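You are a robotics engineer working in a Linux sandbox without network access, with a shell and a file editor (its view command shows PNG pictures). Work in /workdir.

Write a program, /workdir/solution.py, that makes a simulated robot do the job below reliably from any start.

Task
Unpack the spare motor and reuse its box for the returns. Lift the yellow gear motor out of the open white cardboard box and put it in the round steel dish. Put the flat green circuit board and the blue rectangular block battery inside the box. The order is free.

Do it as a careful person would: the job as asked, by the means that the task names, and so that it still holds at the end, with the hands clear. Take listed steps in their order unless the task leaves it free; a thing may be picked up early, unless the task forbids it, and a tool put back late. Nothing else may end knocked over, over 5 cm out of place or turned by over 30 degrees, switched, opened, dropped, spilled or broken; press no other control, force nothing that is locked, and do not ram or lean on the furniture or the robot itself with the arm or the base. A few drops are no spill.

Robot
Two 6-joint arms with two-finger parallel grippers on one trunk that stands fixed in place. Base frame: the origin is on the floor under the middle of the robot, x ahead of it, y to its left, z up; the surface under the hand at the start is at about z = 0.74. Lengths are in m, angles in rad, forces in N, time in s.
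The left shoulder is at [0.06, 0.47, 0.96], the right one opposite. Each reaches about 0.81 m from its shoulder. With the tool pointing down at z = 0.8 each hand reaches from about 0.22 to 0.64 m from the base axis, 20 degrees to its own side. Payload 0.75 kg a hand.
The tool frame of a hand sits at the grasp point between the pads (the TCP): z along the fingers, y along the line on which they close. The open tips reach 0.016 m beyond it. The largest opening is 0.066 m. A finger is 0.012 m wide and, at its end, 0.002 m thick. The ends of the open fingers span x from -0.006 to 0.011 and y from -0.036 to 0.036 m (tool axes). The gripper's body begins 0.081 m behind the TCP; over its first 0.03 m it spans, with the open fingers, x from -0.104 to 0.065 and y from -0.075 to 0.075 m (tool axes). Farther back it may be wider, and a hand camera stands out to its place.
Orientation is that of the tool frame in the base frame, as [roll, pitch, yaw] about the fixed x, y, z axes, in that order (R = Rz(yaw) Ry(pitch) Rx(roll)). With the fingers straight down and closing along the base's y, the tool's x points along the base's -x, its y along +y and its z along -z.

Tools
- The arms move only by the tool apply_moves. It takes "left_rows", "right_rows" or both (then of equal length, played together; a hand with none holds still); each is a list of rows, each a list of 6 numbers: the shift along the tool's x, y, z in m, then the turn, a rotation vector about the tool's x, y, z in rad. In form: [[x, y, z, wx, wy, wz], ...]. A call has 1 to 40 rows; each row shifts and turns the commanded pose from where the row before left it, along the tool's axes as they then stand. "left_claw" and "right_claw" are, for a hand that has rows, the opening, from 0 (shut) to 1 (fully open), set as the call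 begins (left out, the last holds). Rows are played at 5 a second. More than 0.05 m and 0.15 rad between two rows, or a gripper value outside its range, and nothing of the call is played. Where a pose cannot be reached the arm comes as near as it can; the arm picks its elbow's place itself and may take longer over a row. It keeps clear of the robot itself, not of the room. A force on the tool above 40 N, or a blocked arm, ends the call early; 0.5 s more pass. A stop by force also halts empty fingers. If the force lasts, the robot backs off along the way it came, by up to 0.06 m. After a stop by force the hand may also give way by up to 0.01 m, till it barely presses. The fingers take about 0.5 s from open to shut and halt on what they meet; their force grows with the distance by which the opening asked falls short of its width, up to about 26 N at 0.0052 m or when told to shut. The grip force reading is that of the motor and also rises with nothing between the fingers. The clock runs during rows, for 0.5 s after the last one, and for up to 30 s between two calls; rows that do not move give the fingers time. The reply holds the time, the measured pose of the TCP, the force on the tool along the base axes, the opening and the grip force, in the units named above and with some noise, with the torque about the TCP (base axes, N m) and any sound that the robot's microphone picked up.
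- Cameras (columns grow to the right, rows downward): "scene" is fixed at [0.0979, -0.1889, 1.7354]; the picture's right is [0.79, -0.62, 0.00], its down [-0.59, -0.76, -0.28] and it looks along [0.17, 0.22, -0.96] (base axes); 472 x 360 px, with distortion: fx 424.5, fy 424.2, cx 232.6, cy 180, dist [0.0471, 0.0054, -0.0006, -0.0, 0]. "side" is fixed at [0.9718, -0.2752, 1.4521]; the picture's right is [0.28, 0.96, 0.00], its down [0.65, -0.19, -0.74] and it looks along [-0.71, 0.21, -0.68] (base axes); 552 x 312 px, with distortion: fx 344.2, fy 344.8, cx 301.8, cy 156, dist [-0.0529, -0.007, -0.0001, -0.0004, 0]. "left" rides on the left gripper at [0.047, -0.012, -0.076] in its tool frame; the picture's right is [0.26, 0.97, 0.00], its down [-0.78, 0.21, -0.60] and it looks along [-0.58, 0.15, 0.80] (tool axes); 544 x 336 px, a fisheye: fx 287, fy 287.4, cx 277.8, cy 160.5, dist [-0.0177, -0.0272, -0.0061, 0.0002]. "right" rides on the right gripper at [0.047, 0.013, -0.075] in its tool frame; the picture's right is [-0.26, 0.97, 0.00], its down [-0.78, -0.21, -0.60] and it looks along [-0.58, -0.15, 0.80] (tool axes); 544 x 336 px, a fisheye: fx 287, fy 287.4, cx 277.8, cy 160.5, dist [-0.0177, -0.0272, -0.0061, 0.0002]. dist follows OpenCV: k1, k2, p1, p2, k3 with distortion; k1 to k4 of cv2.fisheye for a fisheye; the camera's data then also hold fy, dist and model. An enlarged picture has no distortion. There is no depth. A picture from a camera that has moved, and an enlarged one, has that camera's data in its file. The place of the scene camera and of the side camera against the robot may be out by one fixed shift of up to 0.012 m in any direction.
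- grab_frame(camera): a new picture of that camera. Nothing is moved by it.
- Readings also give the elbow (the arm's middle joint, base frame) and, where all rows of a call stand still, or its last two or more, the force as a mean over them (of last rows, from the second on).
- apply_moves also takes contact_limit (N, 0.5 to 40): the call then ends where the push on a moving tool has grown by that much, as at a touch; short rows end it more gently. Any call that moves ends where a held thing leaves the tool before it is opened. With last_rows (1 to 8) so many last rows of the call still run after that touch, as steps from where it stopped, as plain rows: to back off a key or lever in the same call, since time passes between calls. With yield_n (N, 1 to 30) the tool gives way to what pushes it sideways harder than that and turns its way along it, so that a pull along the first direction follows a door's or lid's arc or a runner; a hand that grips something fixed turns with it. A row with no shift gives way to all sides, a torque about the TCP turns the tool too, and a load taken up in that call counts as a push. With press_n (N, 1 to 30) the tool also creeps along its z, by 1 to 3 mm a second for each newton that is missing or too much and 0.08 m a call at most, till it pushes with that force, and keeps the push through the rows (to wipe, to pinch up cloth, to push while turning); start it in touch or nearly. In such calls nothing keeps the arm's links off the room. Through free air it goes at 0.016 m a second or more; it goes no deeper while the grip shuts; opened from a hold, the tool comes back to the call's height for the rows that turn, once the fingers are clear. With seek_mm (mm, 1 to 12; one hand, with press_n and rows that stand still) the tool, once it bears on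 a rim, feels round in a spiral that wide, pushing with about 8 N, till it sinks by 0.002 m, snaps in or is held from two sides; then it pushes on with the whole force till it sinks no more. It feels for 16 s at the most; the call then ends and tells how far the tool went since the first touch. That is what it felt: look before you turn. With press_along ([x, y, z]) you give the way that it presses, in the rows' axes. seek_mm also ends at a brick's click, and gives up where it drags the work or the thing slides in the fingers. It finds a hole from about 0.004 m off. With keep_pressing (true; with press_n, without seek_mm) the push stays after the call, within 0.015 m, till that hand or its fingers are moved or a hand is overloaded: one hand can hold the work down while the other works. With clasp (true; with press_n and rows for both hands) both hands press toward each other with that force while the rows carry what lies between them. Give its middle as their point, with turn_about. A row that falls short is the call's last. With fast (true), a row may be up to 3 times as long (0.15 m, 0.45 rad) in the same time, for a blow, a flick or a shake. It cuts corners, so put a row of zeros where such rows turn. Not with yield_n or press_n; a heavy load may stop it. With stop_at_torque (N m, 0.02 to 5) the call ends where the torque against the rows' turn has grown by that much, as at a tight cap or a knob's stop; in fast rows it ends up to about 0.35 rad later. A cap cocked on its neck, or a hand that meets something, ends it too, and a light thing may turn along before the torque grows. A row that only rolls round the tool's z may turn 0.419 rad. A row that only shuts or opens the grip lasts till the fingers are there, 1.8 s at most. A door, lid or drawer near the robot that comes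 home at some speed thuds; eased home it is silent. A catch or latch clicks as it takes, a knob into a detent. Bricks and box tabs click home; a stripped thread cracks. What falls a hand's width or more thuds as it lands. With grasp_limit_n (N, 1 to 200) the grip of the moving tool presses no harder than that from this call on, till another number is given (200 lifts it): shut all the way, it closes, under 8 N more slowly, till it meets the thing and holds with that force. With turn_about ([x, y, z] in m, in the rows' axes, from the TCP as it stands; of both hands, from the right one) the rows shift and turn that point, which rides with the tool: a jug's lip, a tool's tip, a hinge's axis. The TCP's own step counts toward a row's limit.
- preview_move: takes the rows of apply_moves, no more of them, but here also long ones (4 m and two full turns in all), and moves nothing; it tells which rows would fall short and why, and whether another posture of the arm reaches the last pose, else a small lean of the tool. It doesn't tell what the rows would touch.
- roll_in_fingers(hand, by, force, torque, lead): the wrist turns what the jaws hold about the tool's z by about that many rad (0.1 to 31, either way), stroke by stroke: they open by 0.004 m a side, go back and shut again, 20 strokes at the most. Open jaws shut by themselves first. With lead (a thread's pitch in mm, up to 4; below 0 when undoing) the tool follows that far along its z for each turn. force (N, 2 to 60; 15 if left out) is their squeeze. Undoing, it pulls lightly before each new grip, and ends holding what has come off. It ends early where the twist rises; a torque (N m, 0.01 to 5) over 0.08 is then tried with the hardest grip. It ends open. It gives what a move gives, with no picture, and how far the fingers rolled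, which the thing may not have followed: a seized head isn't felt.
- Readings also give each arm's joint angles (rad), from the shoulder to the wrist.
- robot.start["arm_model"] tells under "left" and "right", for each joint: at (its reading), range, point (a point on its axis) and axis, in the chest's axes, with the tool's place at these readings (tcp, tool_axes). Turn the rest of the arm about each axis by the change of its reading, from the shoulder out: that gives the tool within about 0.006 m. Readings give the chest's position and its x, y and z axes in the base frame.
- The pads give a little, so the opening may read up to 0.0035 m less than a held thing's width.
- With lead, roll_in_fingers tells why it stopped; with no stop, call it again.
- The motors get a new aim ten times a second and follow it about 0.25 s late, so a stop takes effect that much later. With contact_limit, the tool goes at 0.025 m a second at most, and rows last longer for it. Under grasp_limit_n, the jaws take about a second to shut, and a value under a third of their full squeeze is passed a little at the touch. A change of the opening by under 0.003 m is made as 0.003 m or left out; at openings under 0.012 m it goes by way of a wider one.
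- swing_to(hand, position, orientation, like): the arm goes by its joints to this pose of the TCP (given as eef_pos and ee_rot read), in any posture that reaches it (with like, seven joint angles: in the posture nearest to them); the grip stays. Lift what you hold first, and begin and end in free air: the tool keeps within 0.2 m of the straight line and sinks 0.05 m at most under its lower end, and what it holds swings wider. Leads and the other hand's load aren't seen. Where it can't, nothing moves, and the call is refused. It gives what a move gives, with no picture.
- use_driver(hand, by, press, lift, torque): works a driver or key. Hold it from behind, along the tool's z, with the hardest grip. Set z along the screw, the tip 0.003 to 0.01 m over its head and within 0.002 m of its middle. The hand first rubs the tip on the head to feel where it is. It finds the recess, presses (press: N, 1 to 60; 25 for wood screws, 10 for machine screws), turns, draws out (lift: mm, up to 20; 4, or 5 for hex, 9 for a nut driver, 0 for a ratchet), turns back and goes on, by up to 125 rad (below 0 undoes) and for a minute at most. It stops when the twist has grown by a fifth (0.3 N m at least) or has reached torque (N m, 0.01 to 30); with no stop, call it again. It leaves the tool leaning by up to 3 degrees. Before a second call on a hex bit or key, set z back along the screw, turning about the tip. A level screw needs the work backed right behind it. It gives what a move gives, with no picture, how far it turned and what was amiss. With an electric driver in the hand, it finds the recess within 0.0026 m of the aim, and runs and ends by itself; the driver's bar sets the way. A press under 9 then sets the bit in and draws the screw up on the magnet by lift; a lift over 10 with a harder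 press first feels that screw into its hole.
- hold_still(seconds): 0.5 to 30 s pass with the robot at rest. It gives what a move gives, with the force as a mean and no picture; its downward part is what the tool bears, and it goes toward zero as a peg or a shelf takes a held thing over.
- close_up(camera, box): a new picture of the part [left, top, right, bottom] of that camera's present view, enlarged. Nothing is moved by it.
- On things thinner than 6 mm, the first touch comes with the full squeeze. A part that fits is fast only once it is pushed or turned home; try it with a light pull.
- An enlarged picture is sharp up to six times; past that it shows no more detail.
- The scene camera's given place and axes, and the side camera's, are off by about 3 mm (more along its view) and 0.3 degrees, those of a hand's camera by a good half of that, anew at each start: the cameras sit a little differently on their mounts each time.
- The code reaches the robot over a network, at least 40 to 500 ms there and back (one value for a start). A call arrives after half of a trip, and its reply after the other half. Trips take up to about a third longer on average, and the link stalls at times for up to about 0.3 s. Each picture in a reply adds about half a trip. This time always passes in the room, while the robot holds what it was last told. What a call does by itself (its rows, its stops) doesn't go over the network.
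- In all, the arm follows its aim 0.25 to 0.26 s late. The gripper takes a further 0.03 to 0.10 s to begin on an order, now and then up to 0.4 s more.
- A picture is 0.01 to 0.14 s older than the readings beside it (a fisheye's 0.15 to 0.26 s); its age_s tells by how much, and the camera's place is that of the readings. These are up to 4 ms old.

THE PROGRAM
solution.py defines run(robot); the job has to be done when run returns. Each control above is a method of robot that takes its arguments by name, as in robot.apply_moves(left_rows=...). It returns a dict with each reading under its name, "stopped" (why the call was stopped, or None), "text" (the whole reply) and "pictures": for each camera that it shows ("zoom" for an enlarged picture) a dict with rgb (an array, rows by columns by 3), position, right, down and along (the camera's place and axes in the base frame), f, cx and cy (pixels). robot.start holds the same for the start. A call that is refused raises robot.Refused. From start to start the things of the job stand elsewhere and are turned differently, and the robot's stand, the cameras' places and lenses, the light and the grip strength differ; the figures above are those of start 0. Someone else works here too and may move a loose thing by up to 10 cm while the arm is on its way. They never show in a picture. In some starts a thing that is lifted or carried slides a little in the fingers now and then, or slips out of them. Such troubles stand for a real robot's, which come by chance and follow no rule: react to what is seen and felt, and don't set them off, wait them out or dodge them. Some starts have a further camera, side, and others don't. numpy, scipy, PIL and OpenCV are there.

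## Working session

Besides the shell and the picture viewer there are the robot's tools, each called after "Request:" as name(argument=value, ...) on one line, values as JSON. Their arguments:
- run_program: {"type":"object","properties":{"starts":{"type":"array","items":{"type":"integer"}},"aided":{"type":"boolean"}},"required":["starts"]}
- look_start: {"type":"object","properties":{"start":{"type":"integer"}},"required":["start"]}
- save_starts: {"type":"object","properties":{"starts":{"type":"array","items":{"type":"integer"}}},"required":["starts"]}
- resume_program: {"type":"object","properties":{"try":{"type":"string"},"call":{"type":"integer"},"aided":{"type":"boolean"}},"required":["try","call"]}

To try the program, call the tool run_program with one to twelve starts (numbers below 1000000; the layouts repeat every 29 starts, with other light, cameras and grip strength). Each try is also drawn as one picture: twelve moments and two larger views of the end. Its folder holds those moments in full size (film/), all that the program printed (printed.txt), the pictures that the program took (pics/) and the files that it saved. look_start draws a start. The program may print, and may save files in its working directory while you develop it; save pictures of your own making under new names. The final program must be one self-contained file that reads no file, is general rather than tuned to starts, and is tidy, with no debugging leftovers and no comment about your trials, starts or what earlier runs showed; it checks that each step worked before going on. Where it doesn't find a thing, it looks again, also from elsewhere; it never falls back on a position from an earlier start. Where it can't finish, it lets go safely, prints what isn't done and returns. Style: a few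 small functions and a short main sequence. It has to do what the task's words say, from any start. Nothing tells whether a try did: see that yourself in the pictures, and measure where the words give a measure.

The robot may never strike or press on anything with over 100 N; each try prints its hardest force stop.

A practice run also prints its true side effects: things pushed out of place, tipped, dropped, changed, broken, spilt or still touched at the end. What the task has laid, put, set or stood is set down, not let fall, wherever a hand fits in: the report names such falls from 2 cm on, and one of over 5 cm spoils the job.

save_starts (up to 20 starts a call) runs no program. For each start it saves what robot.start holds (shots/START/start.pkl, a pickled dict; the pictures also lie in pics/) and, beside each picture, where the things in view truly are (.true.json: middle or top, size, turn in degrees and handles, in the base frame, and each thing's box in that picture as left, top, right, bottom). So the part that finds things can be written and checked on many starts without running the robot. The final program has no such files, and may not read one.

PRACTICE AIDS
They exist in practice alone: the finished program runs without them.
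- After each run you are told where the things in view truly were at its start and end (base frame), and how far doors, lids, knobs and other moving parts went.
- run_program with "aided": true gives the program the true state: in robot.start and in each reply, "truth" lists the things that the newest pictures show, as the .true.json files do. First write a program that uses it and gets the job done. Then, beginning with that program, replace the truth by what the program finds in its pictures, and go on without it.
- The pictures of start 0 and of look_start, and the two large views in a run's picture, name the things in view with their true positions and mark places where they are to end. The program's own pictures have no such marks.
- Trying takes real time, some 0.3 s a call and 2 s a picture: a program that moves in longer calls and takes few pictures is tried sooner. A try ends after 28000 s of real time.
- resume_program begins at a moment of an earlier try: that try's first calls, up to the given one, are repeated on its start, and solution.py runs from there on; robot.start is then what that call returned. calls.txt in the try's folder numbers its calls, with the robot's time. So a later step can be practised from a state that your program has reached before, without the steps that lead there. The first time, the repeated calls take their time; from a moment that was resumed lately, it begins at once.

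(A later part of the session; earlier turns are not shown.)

Request:
run_program(starts=[147,149,150,151,154,155,158,160,163,164,165,166], aided=true)

```text
start 147: the program ran to its end; ended at 320 s after 219 calls; force stops 0; side effects: none; picture: runs/039_start147/film.png
truly, at the start (base frame, m): gear motor middle [0.358, -0.091, 0.766], turned 38.0 degrees; parts dish top [0.302, 0.16, 0.754], turned 164.0 degrees; blinker kit board middle [0.506, 0.026, 0.746], turned -163.0 degrees; spares box middle [0.355, -0.091, 0.788], turned 38.0 degrees; block battery middle [0.335, -0.269, 0.764], turned 24.0 degrees; steel parts dish middle [0.302, 0.16, 0.761], turned 164.0 degrees; foam pad middle [0.355, -0.091, 0.748], turned 38.0 degrees; soldering iron middle [0.506, 0.186, 0.78], turned -90.0 degrees; green rechargeable cell middle [0.496, -0.05, 0.748], turned -90.0 degrees; orange rechargeable cell middle [0.511, -0.05, 0.748], turned -90.0 degrees; iron stand middle [0.505, 0.172, 0.763], turned -90.0 degrees; blue rechargeable cell middle [0.526, -0.05, 0.748], turned -90.0 degrees; cell tray middle [0.52, -0.05, 0.744], turned -90.0 degrees; purple rechargeable cell middle [0.541, -0.05, 0.748], turned -90.0 degrees; tin of brass wool middle [0.59, 0.165, 0.755], turned -90.0 degrees; reel of solder middle [0.607, 0.1, 0.755], turned 150.0 degrees
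truly, at the end (base frame, m): gear motor middle [0.291, 0.161, 0.766], turned -119.0 degrees; parts dish top [0.302, 0.16, 0.754], turned 164.0 degrees; blinker kit board middle [0.356, -0.09, 0.756], turned 128.0 degrees; spares box middle [0.355, -0.09, 0.788], turned 38.0 degrees; block battery middle [0.357, -0.089, 0.786], turned 128.0 degrees; spares box lid middle [0.33, -0.45, 0.744], turned -90.0 degrees; microfibre cloth middle [0.339, 0.708, 0.761], its own corners [[0.384, 0.811, 0.743], [0.42, 0.695, 0.743], [0.289, 0.578, 0.743], [0.339, 0.767, 0.804]], 28% lying open; supply lead plug middle [0.513, 0.419, 0.768], turned -90.0 degrees; nail brush middle [0.5, 0.57, 0.757], turned -80.0 degrees; LED lamp board middle [0.505, 0.4, 0.749], turned -90.0 degrees; red test lead middle [0.49, -0.344, 0.746]; red test lead plug middle [0.56, -0.36, 0.779], turned -90.0 degrees
truly, parts that move: voltage dial turns from 0 (shut) to 270 (open) degrees: 0 at the start, 0 to 0 on the way, 0 at the end; meter dial turns from 0 (shut) to 270 (open) degrees: 0 at the start, 0 to 0 on the way, 0 at the end; motor axle turns from 0 (shut) to 360 (open) degrees: -0 at the start, -0 to -0 on the way, -0 at the end; heat dial turns from 0 (shut) to 270 (open) degrees: 0 at the start, 0 to 0 on the way, 0 at the end; fan power key slides from 0 (shut) to 2 (open) mm: -0 at the start, -0 to -0 on the way, -0 at the end
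Trouble: the circuit board lies otherwise than it did.

start 149: the program ran to its end; ended at 221 s after 155 calls; force stops 0; side effects: none; picture: runs/039_start149/film.png
truly, at the start (base frame, m): gear motor middle [0.27, -0.114, 0.766], turned -16.0 degrees; parts dish top [0.272, 0.09, 0.754], turned -129.0 degrees; blinker kit board middle [0.52, -0.035, 0.746], turned -90.0 degrees; spares box middle [0.268, -0.111, 0.788], turned -16.0 degrees; block battery middle [0.343, -0.247, 0.764], turned -23.0 degrees; steel parts dish middle [0.272, 0.09, 0.761], turned -129.0 degrees; soldering iron middle [0.456, 0.136, 0.78], turned -90.0 degrees; foam pad middle [0.268, -0.111, 0.748], turned -16.0 degrees; iron stand middle [0.455, 0.122, 0.763], turned -90.0 degrees; green rechargeable cell middle [0.446, -0.1, 0.748], turned -90.0 degrees; orange rechargeable cell middle [0.461, -0.1, 0.748], turned -90.0 degrees; tin of brass wool middle [0.54, 0.115, 0.755], turned -90.0 degrees; blue rechargeable cell middle [0.476, -0.1, 0.748], turned -90.0 degrees; cell tray middle [0.47, -0.1, 0.744], turned -90.0 degrees; purple rechargeable cell middle [0.491, -0.1, 0.748], turned -90.0 degrees; reel of solder middle [0.557, 0.05, 0.755], turned 150.0 degrees
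truly, at the end (base frame, m): gear motor middle [0.265, 0.092, 0.766], turned -87.0 degrees; parts dish top [0.272, 0.09, 0.754], turned -129.0 degrees; blinker kit board middle [0.269, -0.11, 0.756], turned -107.0 degrees; spares box middle [0.268, -0.111, 0.788], turned -16.0 degrees; block battery middle [0.257, -0.117, 0.784], turned 74.0 degrees; spares box lid middle [0.28, -0.5, 0.744], turned -90.0 degrees; microfibre cloth middle [0.289, 0.658, 0.761], its own corners [[0.334, 0.761, 0.743], [0.37, 0.645, 0.743], [0.239, 0.528, 0.743], [0.289, 0.717, 0.804]], 28% lying open; nail brush middle [0.45, 0.52, 0.757], turned -80.0 degrees; supply lead plug middle [0.463, 0.369, 0.768], turned -90.0 degrees; red test lead middle [0.44, -0.394, 0.746]; red test lead plug middle [0.51, -0.41, 0.779], turned -90.0 degrees; LED lamp board middle [0.455, 0.35, 0.749], turned -90.0 degrees; black test lead plug middle [0.51, -0.38, 0.779], turned -90.0 degrees; cross screwdriver middle [0.525, 0.5, 0.755], turned -86.0 degrees; meter dial middle [0.56, -0.395, 0.778], turned to 0.0 degrees (shut 0.0, open 270.0); black test lead middle [0.502, -0.328, 0.746]
truly, parts that move: meter dial turns from 0 (shut) to 270 (open) degrees: 0 at the start, 0 to 0 on the way, 0 at the end; voltage dial turns from 0 (shut) to 270 (open) degrees: 0 at the start, 0 to 0 on the way, 0 at the end; supply power key slides from 0 (shut) to 2 (open) mm: -0 at the start, -0 to -0 on the way, -0 at the end; heat dial turns from 0 (shut) to 270 (open) degrees: 0 at the start, 0 to 0 on the way, 0 at the end; motor axle turns from 0 (shut) to 360 (open) degrees: -0 at the start, -0 to -0 on the way, -0 at the end; fan power key slides from 0 (shut) to 2 (open) mm: -0 at the start, -0 to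 -0 on the way, -0 at the end

start 150: the program ran to its end; ended at 244 s after 170 calls; force stops 0; side effects: none; picture: runs/039_start150/film.png
truly, at the start (base frame, m): gear motor middle [0.301, -0.03, 0.766], turned -89.0 degrees; parts dish top [0.283, 0.261, 0.754], turned -173.0 degrees; blinker kit board middle [0.587, 0.05, 0.746], turned 107.0 degrees; spares box middle [0.303, -0.027, 0.788], turned -89.0 degrees; block battery middle [0.366, -0.296, 0.764], turned 38.0 degrees; motor axle middle [0.281, -0.042, 0.763], turned to -0.0 degrees (shut 0.0, open 360.0); red probe middle [0.428, -0.115, 0.745], turned -90.0 degrees; foam pad middle [0.303, -0.027, 0.748], turned -89.0 degrees; black probe middle [0.47, -0.115, 0.745], turned -90.0 degrees; soldering iron middle [0.456, 0.236, 0.78], turned -90.0 degrees; steel parts dish middle [0.283, 0.261, 0.761], turned -173.0 degrees; black test lead plug middle [0.51, -0.28, 0.779], turned -90.0 degrees; red test lead middle [0.44, -0.294, 0.746]; green rechargeable cell middle [0.446, 0.0, 0.748], turned -90.0 degrees; black test lead middle [0.502, -0.228, 0.746]; orange rechargeable cell middle [0.461, 0.0, 0.748], turned -90.0 degrees
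truly, at the end (base frame, m): gear motor middle [0.276, 0.271, 0.766], turned -136.0 degrees; parts dish top [0.283, 0.261, 0.754], turned -173.0 degrees; blinker kit board middle [0.304, -0.025, 0.755], turned -179.0 degrees; spares box middle [0.303, -0.028, 0.788], turned -88.0 degrees; block battery middle [0.301, -0.026, 0.785], turned 2.0 degrees; spares box lid middle [0.28, -0.4, 0.744], turned -90.0 degrees; supply lead plug middle [0.463, 0.469, 0.768], turned -90.0 degrees; motor axle middle [0.253, 0.277, 0.763], turned to -0.0 degrees (shut 0.0, open 360.0); LED lamp board middle [0.455, 0.45, 0.749], turned -90.0 degrees; steel parts dish middle [0.283, 0.261, 0.761], turned -173.0 degrees; nail brush middle [0.45, 0.62, 0.757], turned -80.0 degrees; switch plunger middle [0.507, -0.57, 0.779], slid to -0.0 (shut 0.0, open 0.002); push switch middle [0.507, -0.558, 0.774], turned -1.0 degrees; push switch middle [0.507, -0.578, 0.779], turned -180.0 degrees; switch plunger middle [0.521, -0.561, 0.783], slid to -0.0 (shut 0.0, open 0.002); switch plunger middle [0.515, -0.561, 0.774], slid to -0.0 (shut 0.0, open 0.002)
truly, parts that move: motor axle turns from 0 (shut) to 360 (open) degrees: -0 at the start, -0 to -0 on the way, -0 at the end; switch plunger slides from 0 (shut) to 2 (open) mm: -0 at the start, -0 to -0 on the way, -0 at the end; voltage dial turns from 0 (shut) to 270 (open) degrees: 0 at the start, 0 to 0 on the way, 0 at the end; meter dial turns from 0 (shut) to 270 (open) degrees: 0 at the start, 0 to 0 on the way, 0 at the end; heat dial turns from 0 (shut) to 270 (open) degrees: 0 at the start, 0 to 0 on the way, 0 at the end; fan power key slides from 0 (shut) to 2 (open) mm: -0 at the start, -0 to -0 on the way, -0 at the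 end; station power key slides from 0 (shut) to 2 (open) mm: -0 at the start, -0 to -0 on the way, -0 at the end

start 151: the program ran to its end; ended at 290 s after 185 calls; force stops 0; side effects: none; picture: runs/039_start151/film.png
truly, at the start (base frame, m): gear motor middle [0.322, 0.033, 0.766], turned 44.0 degrees; parts dish top [0.311, 0.296, 0.754], turned -173.0 degrees; blinker kit board middle [0.612, 0.154, 0.746], turned 154.0 degrees; spares box middle [0.319, 0.033, 0.788], turned 44.0 degrees; block battery middle [0.357, -0.151, 0.764], turned 153.0 degrees; foam pad middle [0.319, 0.033, 0.748], turned 44.0 degrees; steel parts dish middle [0.311, 0.296, 0.761], turned -173.0 degrees; soldering iron middle [0.506, 0.336, 0.78], turned -90.0 degrees; red probe middle [0.478, -0.015, 0.745], turned -90.0 degrees; spares box lid middle [0.33, -0.3, 0.744], turned -90.0 degrees; iron stand middle [0.505, 0.322, 0.763], turned -90.0 degrees; red test lead middle [0.49, -0.194, 0.746]; black probe middle [0.52, -0.015, 0.745], turned -90.0 degrees; black test lead plug middle [0.56, -0.18, 0.779], turned -90.0 degrees; green rechargeable cell middle [0.496, 0.1, 0.748], turned -90.0 degrees; orange rechargeable cell middle [0.511, 0.1, 0.748], turned -90.0 degrees
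truly, at the end (base frame, m): gear motor middle [0.321, 0.296, 0.766], turned 49.0 degrees; parts dish top [0.311, 0.296, 0.754], turned -173.0 degrees; blinker kit board middle [0.319, 0.032, 0.753], turned 133.0 degrees; spares box middle [0.32, 0.034, 0.788], turned 44.0 degrees; block battery middle [0.344, 0.053, 0.76], turned -47.0 degrees; steel parts dish middle [0.311, 0.296, 0.761], turned -173.0 degrees; spares box lid middle [0.33, -0.3, 0.744], turned -90.0 degrees; soldering iron middle [0.506, 0.336, 0.78], turned -90.0 degrees; supply lead plug middle [0.513, 0.569, 0.768], turned -90.0 degrees; LED lamp board middle [0.505, 0.55, 0.749], turned -90.0 degrees; iron stand middle [0.505, 0.322, 0.763], turned -90.0 degrees; push switch bin middle [0.57, -0.477, 0.765], turned -90.0 degrees
truly, parts that move: switch plunger slides from 0 (shut) to 2 (open) mm: -0 at the start, -0 to -0 on the way, -0 at the end; motor axle turns from 0 (shut) to 360 (open) degrees: -0 at the start, -0 to -0 on the way, -0 at the end; meter dial turns from 0 (shut) to 270 (open) degrees: 0 at the start, 0 to 0 on the way, 0 at the end; fan power key slides from 0 (shut) to 2 (open) mm: -0 at the start, -0 to -0 on the way, -0 at the end
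Trouble: something is in the hand's way.
Trouble: something is in the hand's way.

start 154: the program ran to its end; ended at 327 s after 194 calls; force stops 0; side effects: none; picture: runs/039_start154/film.png
truly, at the start (base frame, m): gear motor middle [0.392, -0.043, 0.766], turned -114.0 degrees; parts dish top [0.531, 0.137, 0.754], turned -117.0 degrees; blinker kit board middle [0.629, -0.295, 0.746], turned -52.0 degrees; spares box middle [0.395, -0.042, 0.788], turned -114.0 degrees; block battery middle [0.244, -0.124, 0.764], turned 118.0 degrees; foam pad middle [0.395, -0.042, 0.748], turned -114.0 degrees; steel parts dish middle [0.531, 0.137, 0.761], turned -117.0 degrees; red probe middle [0.398, -0.278, 0.745], turned -135.0 degrees; black probe middle [0.428, -0.308, 0.745], turned -135.0 degrees; black test lead plug middle [0.34, -0.453, 0.779], turned -135.0 degrees; red test lead plug middle [0.318, -0.474, 0.779], turned -135.0 degrees; black test lead middle [0.37, -0.41, 0.746]; red test lead middle [0.28, -0.413, 0.746]; green rechargeable cell middle [0.492, -0.209, 0.748], turned -135.0 degrees; orange rechargeable cell middle [0.503, -0.22, 0.748], turned -135.0 degrees; blue rechargeable cell middle [0.513, -0.23, 0.748], turned -135.0 degrees
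truly, at the end (base frame, m): gear motor middle [0.529, 0.138, 0.766], turned -127.0 degrees; parts dish top [0.531, 0.137, 0.754], turned -117.0 degrees; blinker kit board middle [0.398, -0.036, 0.758], turned 157.0 degrees; spares box middle [0.397, -0.036, 0.788], turned -113.0 degrees; block battery middle [0.407, -0.009, 0.759], turned 163.0 degrees; red test lead plug middle [0.318, -0.474, 0.779], turned -135.0 degrees; black test lead plug middle [0.34, -0.453, 0.779], turned -135.0 degrees; meter dial middle [0.364, -0.498, 0.778], turned to 0.0 degrees (shut 0.0, open 270.0); red test lead middle [0.28, -0.413, 0.746]; multimeter middle [0.371, -0.506, 0.758], turned -135.0 degrees; black test lead middle [0.37, -0.41, 0.746]; new carbon filter middle [0.271, -0.599, 0.745], turned -135.0 degrees; push switch middle [0.141, -0.647, 0.774], turned -46.0 degrees; push switch middle [0.15, -0.661, 0.775], turned -123.0 degrees; push switch middle [0.138, -0.66, 0.774], turned -54.0 degrees; push switch middle [0.127, -0.661, 0.779], turned 135.0 degrees
truly, parts that move: meter dial turns from 0 (shut) to 270 (open) degrees: 0 at the start, 0 to 0 on the way, 0 at the end; front case latch turns from 0 (shut) to 178 (open) degrees: 178 at the start, 178 to 178 on the way, 178 at the end; kitchen scale tare button slides from 0 (shut) to 2 (open) mm: -0 at the start, -0 to -0 on the way, -0 at the end; motor axle turns from 0 (shut) to 360 (open) degrees: -0 at the start, -0 to -0 on the way, -0 at the end; fan rotor turns from 0 (shut) to 360 (open) degrees: 0 at the start, 0 to 0 on the way, 0 at the end; fan power key slides from 0 (shut) to 2 (open) mm: -0 at the start, -0 to -0 on the way, -0 at the end
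Trouble: the battery slipped out of the fingers.
Trouble: the battery lies otherwise than it did.

start 155: the program ran to its end; ended at 270 s after 189 calls; force stops 0; side effects: none; picture: runs/039_start155/film.png
truly, at the start (base frame, m): gear motor middle [0.401, 0.008, 0.766], turned -163.0 degrees; parts dish top [0.36, 0.177, 0.754], turned -82.0 degrees; blinker kit board middle [0.532, -0.031, 0.746], turned -128.0 degrees; spares box middle [0.404, 0.007, 0.788], turned -163.0 degrees; block battery middle [0.421, -0.216, 0.764], turned 137.0 degrees; steel parts dish middle [0.36, 0.177, 0.761], turned -82.0 degrees; foam pad middle [0.404, 0.007, 0.748], turned -163.0 degrees; soldering iron middle [0.606, 0.136, 0.78], turned -90.0 degrees; red probe middle [0.578, -0.215, 0.745], turned -90.0 degrees; green rechargeable cell middle [0.596, -0.1, 0.748], turned -90.0 degrees; iron stand middle [0.605, 0.122, 0.763], turned -90.0 degrees
truly, at the end (base frame, m): gear motor middle [0.358, 0.185, 0.766], turned -142.0 degrees; parts dish top [0.36, 0.177, 0.754], turned -82.0 degrees; blinker kit board middle [0.387, 0.022, 0.755], turned -61.0 degrees; spares box middle [0.38, 0.019, 0.788], turned -152.0 degrees; block battery middle [0.376, 0.025, 0.784], turned -61.0 degrees; spares box lid middle [0.43, -0.5, 0.744], turned -90.0 degrees; microfibre cloth middle [0.439, 0.657, 0.761], its own corners [[0.484, 0.761, 0.743], [0.52, 0.645, 0.743], [0.389, 0.528, 0.743], [0.439, 0.717, 0.804]], 28% lying open; motor axle middle [0.336, 0.193, 0.763], turned to -0.0 degrees (shut 0.0, open 360.0)
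truly, parts that move: motor axle turns from 0 (shut) to 360 (open) degrees: -0 at the start, -0 to -0 on the way, -0 at the end
Trouble: the box doesn't show where it was.

start 158: the program ran to its end; ended at 265 s after 186 calls; force stops 0; side effects: none; picture: runs/039_start158/film.png
truly, at the start (base frame, m): gear motor middle [0.324, -0.092, 0.766], turned -45.0 degrees; parts dish top [0.282, 0.227, 0.754], turned 9.0 degrees; blinker kit board middle [0.456, -0.023, 0.746], turned 19.0 degrees; spares box middle [0.324, -0.089, 0.788], turned -45.0 degrees; block battery middle [0.233, -0.187, 0.764], turned 36.0 degrees; foam pad middle [0.324, -0.089, 0.748], turned -45.0 degrees; green rechargeable cell middle [0.446, -0.1, 0.748], turned -90.0 degrees; red probe middle [0.428, -0.215, 0.745], turned -90.0 degrees; orange rechargeable cell middle [0.461, -0.1, 0.748], turned -90.0 degrees; blue rechargeable cell middle [0.476, -0.1, 0.748], turned -90.0 degrees; cell tray middle [0.47, -0.1, 0.744], turned -90.0 degrees; black probe middle [0.47, -0.215, 0.745], turned -90.0 degrees; purple rechargeable cell middle [0.491, -0.1, 0.748], turned -90.0 degrees; soldering iron middle [0.456, 0.136, 0.78], turned -90.0 degrees; steel parts dish middle [0.282, 0.227, 0.761], turned 9.0 degrees; unmarked spare chip middle [0.575, -0.145, 0.75], turned -90.0 degrees
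truly, at the end (base frame, m): gear motor middle [0.292, 0.227, 0.766], turned 38.0 degrees; parts dish top [0.282, 0.227, 0.754], turned 9.0 degrees; blinker kit board middle [0.324, -0.087, 0.753], turned 44.0 degrees; spares box middle [0.324, -0.088, 0.788], turned -45.0 degrees; block battery middle [0.344, -0.112, 0.761], turned 45.0 degrees; spares box lid middle [0.28, -0.5, 0.744], turned -90.0 degrees; microfibre cloth middle [0.289, 0.658, 0.761], its own corners [[0.334, 0.761, 0.743], [0.37, 0.645, 0.743], [0.239, 0.528, 0.743], [0.289, 0.717, 0.804]], 28% lying open; nail brush middle [0.45, 0.52, 0.757], turned -80.0 degrees; supply lead plug middle [0.463, 0.369, 0.768], turned -90.0 degrees; red test lead middle [0.44, -0.394, 0.746]; red test lead plug middle [0.51, -0.41, 0.779], turned -90.0 degrees; LED lamp board middle [0.455, 0.35, 0.749], turned -90.0 degrees; black test lead plug middle [0.51, -0.38, 0.779], turned -90.0 degrees; steel parts dish middle [0.282, 0.227, 0.761], turned 9.0 degrees; cross screwdriver middle [0.525, 0.5, 0.755], turned -86.0 degrees; black test lead middle [0.502, -0.328, 0.746]
truly, parts that move: voltage dial turns from 0 (shut) to 270 (open) degrees: 0 at the start, 0 to 0 on the way, 0 at the end; supply power key slides from 0 (shut) to 2 (open) mm: -0 at the start, -0 to -0 on the way, -0 at the end; station power key slides from 0 (shut) to 2 (open) mm: -0 at the start, -0 to -0 on the way, -0 at the end; meter dial turns from 0 (shut) to 270 (open) degrees: 0 at the start, 0 to 0 on the way, 0 at the end; motor axle turns from 0 (shut) to 360 (open) degrees: -0 at the start, -0 to -0 on the way, -0 at the end

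start 160: the program ran to its end; ended at 235 s after 152 calls; force stops 0; side effects: none; picture: runs/039_start160/film.png
truly, at the start (base frame, m): gear motor middle [0.29, 0.038, 0.766], turned -118.0 degrees; parts dish top [0.252, 0.235, 0.754], turned 152.0 degrees; blinker kit board middle [0.579, 0.008, 0.746], turned 160.0 degrees; spares box middle [0.293, 0.039, 0.788], turned -118.0 degrees; block battery middle [0.23, -0.261, 0.764], turned 82.0 degrees; soldering iron middle [0.456, 0.186, 0.78], turned -90.0 degrees; red test lead plug middle [0.51, -0.36, 0.779], turned -90.0 degrees; black test lead plug middle [0.51, -0.33, 0.779], turned -90.0 degrees; foam pad middle [0.293, 0.039, 0.748], turned -118.0 degrees; steel parts dish middle [0.252, 0.235, 0.761], turned 152.0 degrees; spares box lid middle [0.28, -0.45, 0.744], turned -90.0 degrees; red test lead middle [0.44, -0.344, 0.746]; iron stand middle [0.455, 0.172, 0.763], turned -90.0 degrees; meter dial middle [0.56, -0.345, 0.778], turned to 0.0 degrees (shut 0.0, open 270.0); new carbon filter middle [0.565, -0.482, 0.745], turned -90.0 degrees; push switch bin middle [0.52, -0.627, 0.765], turned -90.0 degrees
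truly, at the end (base frame, m): gear motor middle [0.247, 0.245, 0.766], turned -139.0 degrees; parts dish top [0.252, 0.235, 0.754], turned 152.0 degrees; blinker kit board middle [0.294, 0.036, 0.753], turned 150.0 degrees; spares box middle [0.293, 0.04, 0.788], turned -118.0 degrees; block battery middle [0.307, 0.067, 0.761], turned 152.0 degrees; spares box lid middle [0.28, -0.45, 0.744], turned -90.0 degrees; motor axle middle [0.224, 0.252, 0.763], turned to -0.0 degrees (shut 0.0, open 360.0); supply lead plug middle [0.463, 0.419, 0.768], turned -90.0 degrees; nail brush middle [0.45, 0.57, 0.757], turned -80.0 degrees; steel parts dish middle [0.252, 0.235, 0.761], turned 152.0 degrees; microfibre cloth middle [0.289, 0.708, 0.761], its own corners [[0.334, 0.811, 0.743], [0.37, 0.695, 0.743], [0.239, 0.578, 0.743], [0.289, 0.767, 0.804]], 28% lying open; LED lamp board middle [0.455, 0.4, 0.749], turned -90.0 degrees; red test lead middle [0.44, -0.344, 0.746]; red test lead plug middle [0.51, -0.36, 0.779], turned -90.0 degrees; black test lead plug middle [0.51, -0.33, 0.779], turned -90.0 degrees; supply lead middle [0.532, 0.39, 0.76]
truly, parts that move: meter dial turns from 0 (shut) to 270 (open) degrees: 0 at the start, 0 to 0 on the way, 0 at the end; front case latch turns from 0 (shut) to 178 (open) degrees: 178 at the start, 178 to 178 on the way, 178 at the end; voltage dial turns from 0 (shut) to 270 (open) degrees: 0 at the start, 0 to 0 on the way, 0 at the end; supply power key slides from 0 (shut) to 2 (open) mm: -0 at the start, -0 to -0 on the way, -0 at the end; heat dial turns from 0 (shut) to 270 (open) degrees: 0 at the start, 0 to 0 on the way, 0 at the end; motor axle turns from 0 (shut) to 360 (open) degrees: -0 at the start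, -0 to -0 on the way, -0 at the end; fan power key slides from 0 (shut) to 2 (open) mm: -0 at the start, -0 to -0 on the way, -0 at the end

start 163: the program ran to its end; ended at 506 s after 276 calls; force stops 0; side effects: none; picture: runs/039_start163/film.png
truly, at the start (base frame, m): gear motor middle [0.293, -0.048, 0.766], turned 139.0 degrees; parts dish top [0.274, 0.268, 0.754], turned 89.0 degrees; blinker kit board middle [0.57, 0.015, 0.746], turned -90.0 degrees; spares box middle [0.294, -0.051, 0.788], turned 139.0 degrees; block battery middle [0.429, -0.27, 0.764], turned 90.0 degrees; steel parts dish middle [0.274, 0.268, 0.761], turned 89.0 degrees; foam pad middle [0.294, -0.051, 0.748], turned 139.0 degrees; soldering iron middle [0.506, 0.186, 0.78], turned -90.0 degrees; iron stand middle [0.505, 0.172, 0.763], turned -90.0 degrees; red probe middle [0.478, -0.165, 0.745], turned -90.0 degrees; green rechargeable cell middle [0.496, -0.05, 0.748], turned -90.0 degrees; orange rechargeable cell middle [0.511, -0.05, 0.748], turned -90.0 degrees; black probe middle [0.52, -0.165, 0.745], turned -90.0 degrees; blue rechargeable cell middle [0.526, -0.05, 0.748], turned -90.0 degrees; cell tray middle [0.52, -0.05, 0.744], turned -90.0 degrees; purple rechargeable cell middle [0.541, -0.05, 0.748], turned -90.0 degrees
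truly, at the end (base frame, m): gear motor middle [0.274, 0.275, 0.766], turned -141.0 degrees; parts dish top [0.274, 0.268, 0.754], turned 89.0 degrees; blinker kit board middle [0.548, 0.103, 0.746], turned -122.0 degrees; spares box middle [0.294, -0.051, 0.788], turned 139.0 degrees; block battery middle [0.294, -0.051, 0.778], turned 49.0 degrees; spares box lid middle [0.33, -0.45, 0.744], turned -90.0 degrees; steel parts dish middle [0.274, 0.268, 0.761], turned 89.0 degrees; microfibre cloth middle [0.339, 0.708, 0.761], its own corners [[0.384, 0.811, 0.743], [0.42, 0.695, 0.743], [0.289, 0.578, 0.743], [0.339, 0.767, 0.804]], 28% lying open; supply lead plug middle [0.513, 0.419, 0.768], turned -90.0 degrees; nail brush middle [0.5, 0.57, 0.757], turned -80.0 degrees; red test lead middle [0.49, -0.344, 0.746]; LED lamp board middle [0.505, 0.4, 0.749], turned -90.0 degrees; red test lead plug middle [0.56, -0.36, 0.779], turned -90.0 degrees; black test lead plug middle [0.56, -0.33, 0.779], turned -90.0 degrees
truly, parts that move: voltage dial turns from 0 (shut) to 270 (open) degrees: 0 at the start, 0 to 0 on the way, 0 at the end; meter dial turns from 0 (shut) to 270 (open) degrees: 0 at the start, 0 to 0 on the way, 0 at the end; motor axle turns from 0 (shut) to 360 (open) degrees: -0 at the start, -0 to -0 on the way, -0 at the end; heat dial turns from 0 (shut) to 270 (open) degrees: 0 at the start, 0 to 0 on the way, 0 at the end; station power key slides from 0 (shut) to 2 (open) mm: -0 at the start, -0 to -0 on the way, -0 at the end; fan power key slides from 0 (shut) to 2 (open) mm: -0 at the start, -0 to -0 on the way, -0 at the end
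Trouble: the circuit board doesn't show where it was.
Trouble: the circuit board slipped out of the fingers.
Trouble: the circuit board can't be found.
Trouble: the circuit board can't be found.
Trouble: the circuit board can't be found.
Not done: the circuit board isn't in the box.

start 164: the program ran to its end; ended at 279 s after 176 calls; force stops 0; side effects: none; picture: runs/039_start164/film.png
truly, at the start (base frame, m): gear motor middle [0.279, -0.044, 0.766], turned 104.0 degrees; parts dish top [0.322, 0.122, 0.754], turned -168.0 degrees; blinker kit board middle [0.552, -0.015, 0.746], turned 100.0 degrees; spares box middle [0.278, -0.047, 0.788], turned 104.0 degrees; block battery middle [0.344, -0.189, 0.764], turned -108.0 degrees; steel parts dish middle [0.322, 0.122, 0.761], turned -168.0 degrees; red probe middle [0.428, -0.165, 0.745], turned -90.0 degrees; soldering iron middle [0.456, 0.186, 0.78], turned -90.0 degrees; black probe middle [0.47, -0.165, 0.745], turned -90.0 degrees; motor axle middle [0.296, -0.027, 0.763], turned to -0.0 degrees (shut 0.0, open 360.0); iron stand middle [0.455, 0.172, 0.763], turned -90.0 degrees; black test lead plug middle [0.51, -0.33, 0.779], turned -90.0 degrees; green rechargeable cell middle [0.446, -0.05, 0.748], turned -90.0 degrees; black test lead middle [0.502, -0.278, 0.746]; orange rechargeable cell middle [0.461, -0.05, 0.748], turned -90.0 degrees; foam pad middle [0.278, -0.047, 0.748], turned 104.0 degrees
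truly, at the end (base frame, m): gear motor middle [0.331, 0.118, 0.766], turned 28.0 degrees; parts dish top [0.322, 0.122, 0.754], turned -168.0 degrees; blinker kit board middle [0.277, -0.051, 0.753], turned 14.0 degrees; spares box middle [0.278, -0.049, 0.788], turned 104.0 degrees; block battery middle [0.265, -0.02, 0.761], turned -163.0 degrees; spares box lid middle [0.28, -0.45, 0.744], turned -90.0 degrees; supply lead plug middle [0.463, 0.419, 0.768], turned -90.0 degrees; nail brush middle [0.45, 0.57, 0.757], turned -80.0 degrees; microfibre cloth middle [0.289, 0.708, 0.761], its own corners [[0.334, 0.811, 0.743], [0.37, 0.695, 0.743], [0.239, 0.578, 0.743], [0.289, 0.767, 0.804]], 28% lying open; red test lead middle [0.44, -0.344, 0.746]; LED lamp board middle [0.455, 0.4, 0.749], turned -90.0 degrees; red test lead plug middle [0.51, -0.36, 0.779], turned -90.0 degrees; black test lead plug middle [0.51, -0.33, 0.779], turned -90.0 degrees; supply lead middle [0.532, 0.389, 0.76]; cross screwdriver middle [0.525, 0.55, 0.755], turned -86.0 degrees; push switch bin middle [0.52, -0.627, 0.765], turned -90.0 degrees
truly, parts that move: motor axle turns from 0 (shut) to 360 (open) degrees: -0 at the start, -0 to -0 on the way, -0 at the end; voltage dial turns from 0 (shut) to 270 (open) degrees: 0 at the start, 0 to 0 on the way, 0 at the end; supply power key slides from 0 (shut) to 2 (open) mm: -0 at the start, -0 to -0 on the way, -0 at the end; heat dial turns from 0 (shut) to 270 (open) degrees: 0 at the start, 0 to 0 on the way, 0 at the end; station power key slides from 0 (shut) to 2 (open) mm: -0 at the start, -0 to -0 on the way, -0 at the end; meter dial turns from 0 (shut) to 270 (open) degrees: 0 at the start, 0 to 0 on the way, 0 at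 the end

start 165: the program ran to its end; ended at 279 s after 167 calls; force stops 0; side effects: none; picture: runs/039_start165/film.png
truly, at the start (base frame, m): gear motor middle [0.343, -0.172, 0.766], turned -78.0 degrees; parts dish top [0.268, 0.07, 0.754], turned 175.0 degrees; blinker kit board middle [0.574, -0.058, 0.746], turned 28.0 degrees; spares box middle [0.345, -0.169, 0.788], turned -78.0 degrees; block battery middle [0.288, -0.282, 0.764], turned 130.0 degrees; steel parts dish middle [0.268, 0.07, 0.761], turned 175.0 degrees; soldering iron middle [0.456, 0.136, 0.78], turned -90.0 degrees; iron stand middle [0.455, 0.122, 0.763], turned -90.0 degrees; green rechargeable cell middle [0.446, -0.1, 0.748], turned -90.0 degrees; orange rechargeable cell middle [0.461, -0.1, 0.748], turned -90.0 degrees; blue rechargeable cell middle [0.476, -0.1, 0.748], turned -90.0 degrees; cell tray middle [0.47, -0.1, 0.744], turned -90.0 degrees; purple rechargeable cell middle [0.491, -0.1, 0.748], turned -90.0 degrees; tin of brass wool middle [0.54, 0.115, 0.755], turned -90.0 degrees; reel of solder middle [0.557, 0.05, 0.755], turned 150.0 degrees; foam pad middle [0.345, -0.169, 0.748], turned -78.0 degrees
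truly, at the end (base frame, m): gear motor middle [0.263, 0.062, 0.766], turned -18.0 degrees; parts dish top [0.268, 0.07, 0.754], turned 175.0 degrees; blinker kit board middle [0.348, -0.183, 0.753], turned 8.0 degrees; spares box middle [0.345, -0.171, 0.788], turned -78.0 degrees; block battery middle [0.342, -0.142, 0.758], turned 10.0 degrees; spares box lid middle [0.28, -0.5, 0.744], turned -90.0 degrees; microfibre cloth middle [0.289, 0.658, 0.761], its own corners [[0.334, 0.761, 0.743], [0.37, 0.645, 0.743], [0.239, 0.528, 0.743], [0.289, 0.717, 0.804]], 28% lying open; nail brush middle [0.45, 0.52, 0.757], turned -80.0 degrees; supply lead plug middle [0.463, 0.369, 0.768], turned -90.0 degrees; red test lead middle [0.44, -0.394, 0.746]; red test lead plug middle [0.51, -0.41, 0.779], turned -90.0 degrees; LED lamp board middle [0.455, 0.35, 0.749], turned -90.0 degrees; black test lead plug middle [0.51, -0.38, 0.779], turned -90.0 degrees; cross screwdriver middle [0.525, 0.5, 0.755], turned -86.0 degrees; meter dial middle [0.56, -0.395, 0.778], turned to 0.0 degrees (shut 0.0, open 270.0); black test lead middle [0.502, -0.328, 0.746]
truly, parts that move: meter dial turns from 0 (shut) to 270 (open) degrees: 0 at the start, 0 to 0 on the way, 0 at the end; motor axle turns from 0 (shut) to 360 (open) degrees: -0 at the start, -0 to -0 on the way, -0 at the end; supply power key slides from 0 (shut) to 2 (open) mm: -0 at the start, -0 to -0 on the way, -0 at the end; voltage dial turns from 0 (shut) to 270 (open) degrees: 0 at the start, 0 to 0 on the way, 0 at the end; heat dial turns from 0 (shut) to 270 (open) degrees: 0 at the start, 0 to 0 on the way, 0 at the end; fan power key slides from 0 (shut) to 2 (open) mm: -0 at the start, -0 to -0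 on the way, -0 at the end
Trouble: the circuit board lies otherwise than it did.

start 166: the program ran to its end; ended at 228 s after 153 calls; force stops 0; side effects: none; picture: runs/039_start166/film.png
truly, at the start (base frame, m): gear motor middle [0.258, -0.18, 0.766], turned -175.0 degrees; parts dish top [0.293, 0.145, 0.754], turned -162.0 degrees; blinker kit board middle [0.446, -0.01, 0.746], turned -2.0 degrees; spares box middle [0.261, -0.182, 0.788], turned -175.0 degrees; block battery middle [0.267, -0.363, 0.764], turned 38.0 degrees; steel parts dish middle [0.293, 0.145, 0.761], turned -162.0 degrees; motor axle middle [0.244, -0.161, 0.763], turned to -0.0 degrees (shut 0.0, open 360.0); foam pad middle [0.261, -0.182, 0.748], turned -175.0 degrees; green rechargeable cell middle [0.446, -0.1, 0.748], turned -90.0 degrees; soldering iron middle [0.456, 0.136, 0.78], turned -90.0 degrees; orange rechargeable cell middle [0.461, -0.1, 0.748], turned -90.0 degrees; red test lead plug middle [0.51, -0.41, 0.779], turned -90.0 degrees; blue rechargeable cell middle [0.476, -0.1, 0.748], turned -90.0 degrees; black test lead plug middle [0.51, -0.38, 0.779], turned -90.0 degrees; cell tray middle [0.47, -0.1, 0.744], turned -90.0 degrees; iron stand middle [0.455, 0.122, 0.763], turned -90.0 degrees
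truly, at the end (base frame, m): gear motor middle [0.299, 0.143, 0.766], turned 74.0 degrees; parts dish top [0.293, 0.145, 0.754], turned -162.0 degrees; blinker kit board middle [0.251, -0.186, 0.753], turned 95.0 degrees; spares box middle [0.261, -0.182, 0.788], turned -175.0 degrees; block battery middle [0.29, -0.182, 0.758], turned 101.0 degrees; spares box lid middle [0.28, -0.5, 0.744], turned -90.0 degrees; microfibre cloth middle [0.289, 0.658, 0.761], its own corners [[0.334, 0.761, 0.743], [0.37, 0.645, 0.743], [0.239, 0.528, 0.743], [0.289, 0.717, 0.804]], 28% lying open; nail brush middle [0.45, 0.52, 0.757], turned -80.0 degrees; supply lead plug middle [0.463, 0.369, 0.768], turned -90.0 degrees; red test lead middle [0.44, -0.394, 0.746]; LED lamp board middle [0.455, 0.35, 0.749], turned -90.0 degrees; red test lead plug middle [0.51, -0.41, 0.779], turned -90.0 degrees; black test lead plug middle [0.51, -0.38, 0.779], turned -90.0 degrees; cross screwdriver middle [0.525, 0.5, 0.755], turned -86.0 degrees; supply lead middle [0.532, 0.339, 0.76]; meter dial middle [0.56, -0.395, 0.778], turned to 0.0 degrees (shut 0.0, open 270.0)
truly, parts that move: motor axle turns from 0 (shut) to 360 (open) degrees: -0 at the start, -0 to -0 on the way, -0 at the end; meter dial turns from 0 (shut) to 270 (open) degrees: 0 at the start, 0 to 0 on the way, 0 at the end; supply power key slides from 0 (shut) to 2 (open) mm: -0 at the start, -0 to -0 on the way, -0 at the end; voltage dial turns from 0 (shut) to 270 (open) degrees: 0 at the start, 0 to 0 on the way, 0 at the end; heat dial turns from 0 (shut) to 270 (open) degrees: 0 at the start, 0 to 0 on the way, 0 at the end
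```

```bash
cd /workdir/dev; python3 ev.py 039_start163; grep -n 'locate circuit\|TROUBLE\|ways\|inside\|grasp\|gripped' ../runs/039_start163/dbg.txt | cut -c1-200 | tail -60; cat pics.py; ls ../runs/039_start163/film
```

```text
039_start163 277
  hold motor@37 w27.0 f22 rel[10.  1. 10.]: 43:[2. 9. 8.] t2 45:[5. 6. 7.] t1 54:[4. 2. 8.] t1 end 58 28s 
  moved board calls 66 68 by 59mm -25deg to [0.628, 0.028, 0.746] 0 hand 214>75mm
  moved board calls 89 90 by 4mm 0deg to [0.632, 0.024, 0.746] 0 hand 41>38mm
  moved board calls 90 91 by 36mm -1deg to [0.597, 0.033, 0.746] 0 hand 40>64mm
  moved board calls 92 93 by 10mm 0deg to [0.586, 0.036, 0.746] 0 hand 42>46mm
  moved board calls 110 111 by 5mm 0deg to [0.589, 0.032, 0.746] 0 hand 33>32mm
  moved board calls 111 112 by 16mm 37deg to [0.573, 0.034, 0.746] 0 hand 32>34mm
  hold board@132 w48.9 f22 rel[13. -7. 21.]: 136:[14. -8. 24.] t4 139:[ 21. -10.  32.] t9 end 140 9s SLIP
  hold batt@248 w16.5 f22 rel[0. 1. 4.]: 254:[1. 4. 5.] t2 end 269 28s 
  END {'motor': ([0.274, 0.275, 0.766], 0), 'board': ([0.548, 0.103, 0.746], 174), 'box': ([0.294, -0.051, 0.788], 0), 'batt': ([0.294, -0.051, 0.778], 0), 'dish': ([0.274, 0.268, 0.761], 0)}
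208:   locate circuit board []
209:   inside circuit board 0.0
212:   locate circuit board []
213:   inside circuit board 0.0
216:   locate circuit board [((0.17), [0.6, 0.087], None)]
217:   inside circuit board 0.0
220:   locate circuit board [((0.32), [0.542, 0.074], None), ((0.19), [0.636, 0.102], None)]
221:   inside circuit board 0.0
222:TROUBLE 167 the circuit board can't be found
228:   locate circuit board [((0.16), [0.608, 0.084], None)]
229:   inside circuit board 0.0
232:   locate circuit board []
233:   inside circuit board 0.0
236:   locate circuit board [((0.15), [0.545, 0.091], None)]
237:   inside circuit board 0.0
240:   locate circuit board [((0.29), [0.581, 0.094], None)]
241:   inside circuit board 0.0
244:   locate circuit board [((0.16), [0.522, 0.056], None)]
245:   inside circuit board 0.0
248:   locate circuit board [((0.24), [0.64, 0.077], None)]
249:   inside circuit board 0.0
253:   locate circuit board []
254:   inside circuit board 0.0
257:   locate circuit board []
258:   inside circuit board 0.0
261:   locate circuit board [((0.2), [0.599, 0.087], None)]
262:   inside circuit board 0.0
265:   locate circuit board [((0.31), [0.541, 0.075], None), ((0.19), [0.636, 0.101], None)]
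266:   inside circuit board 0.0
267:TROUBLE 193 the circuit board can't be found
273:   locate circuit board []
274:   inside circuit board 0.0
277:   locate circuit board []
278:   inside circuit board 0.0
281:   locate circuit board [((0.16), [0.546, 0.09], None)]
282:   inside circuit board 0.0
285:   locate circuit board [((0.31), [0.581, 0.094], None)]
286:   inside circuit board 0.0
289:   locate circuit board []
290:   inside circuit board 0.0
293:   locate circuit board [((0.22), [0.641, 0.077], None)]
294:   inside circuit board 0.0
298:   locate circuit board []
299:   inside circuit board 0.0
302:   locate circuit board []
303:   inside circuit board 0.0
306:   locate circuit board [((0.17), [0.603, 0.086], None)]
307:   inside circuit board 0.0
310:   locate circuit board [((0.31), [0.543, 0.074], None), ((0.18), [0.635, 0.101], None)]
311:   inside circuit board 0.0
312:TROUBLE 219 the circuit board can't be found
319:   inside battery 0.0
323:   inside battery 0.0
327:   inside battery 0.0
331:   inside battery 0.0
336:ways battery [((0.1), 'right', None), ((0.5), 'right', None)]
342:  grasp 0.1 [0.0024 0.     0.0302]
347:  grasp 0.1 [0.0024 0.     0.0301]
355:  gripped battery 0.0165
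384:   inside battery 1.34
import sys,pickle,glob,cv2,numpy as np
from common import save,grid
L=pickle.load(open(glob.glob(f'../runs/{sys.argv[1]}')[0]+'/log.pkl','rb'))
ids=[int(a) for a in sys.argv[2:]]
ims=[]
for i in ids:
    p=list(L[i][2]['pictures'].values())[0]['rgb'].copy(); cv2.putText(p,str(i),(5,22),0,.7,(255,255,0),2); ims.append(p)
save('h.png',grid(ims,2 if len(ims)<5 else 3))
00_0s.png
01_36s.png
02_62s.png
03_85s.png
04_106s.png
05_136s.png
06_166s.png
07_212s.png
08_270s.png
09_350s.png
10_415s.png
11_506s.png
```

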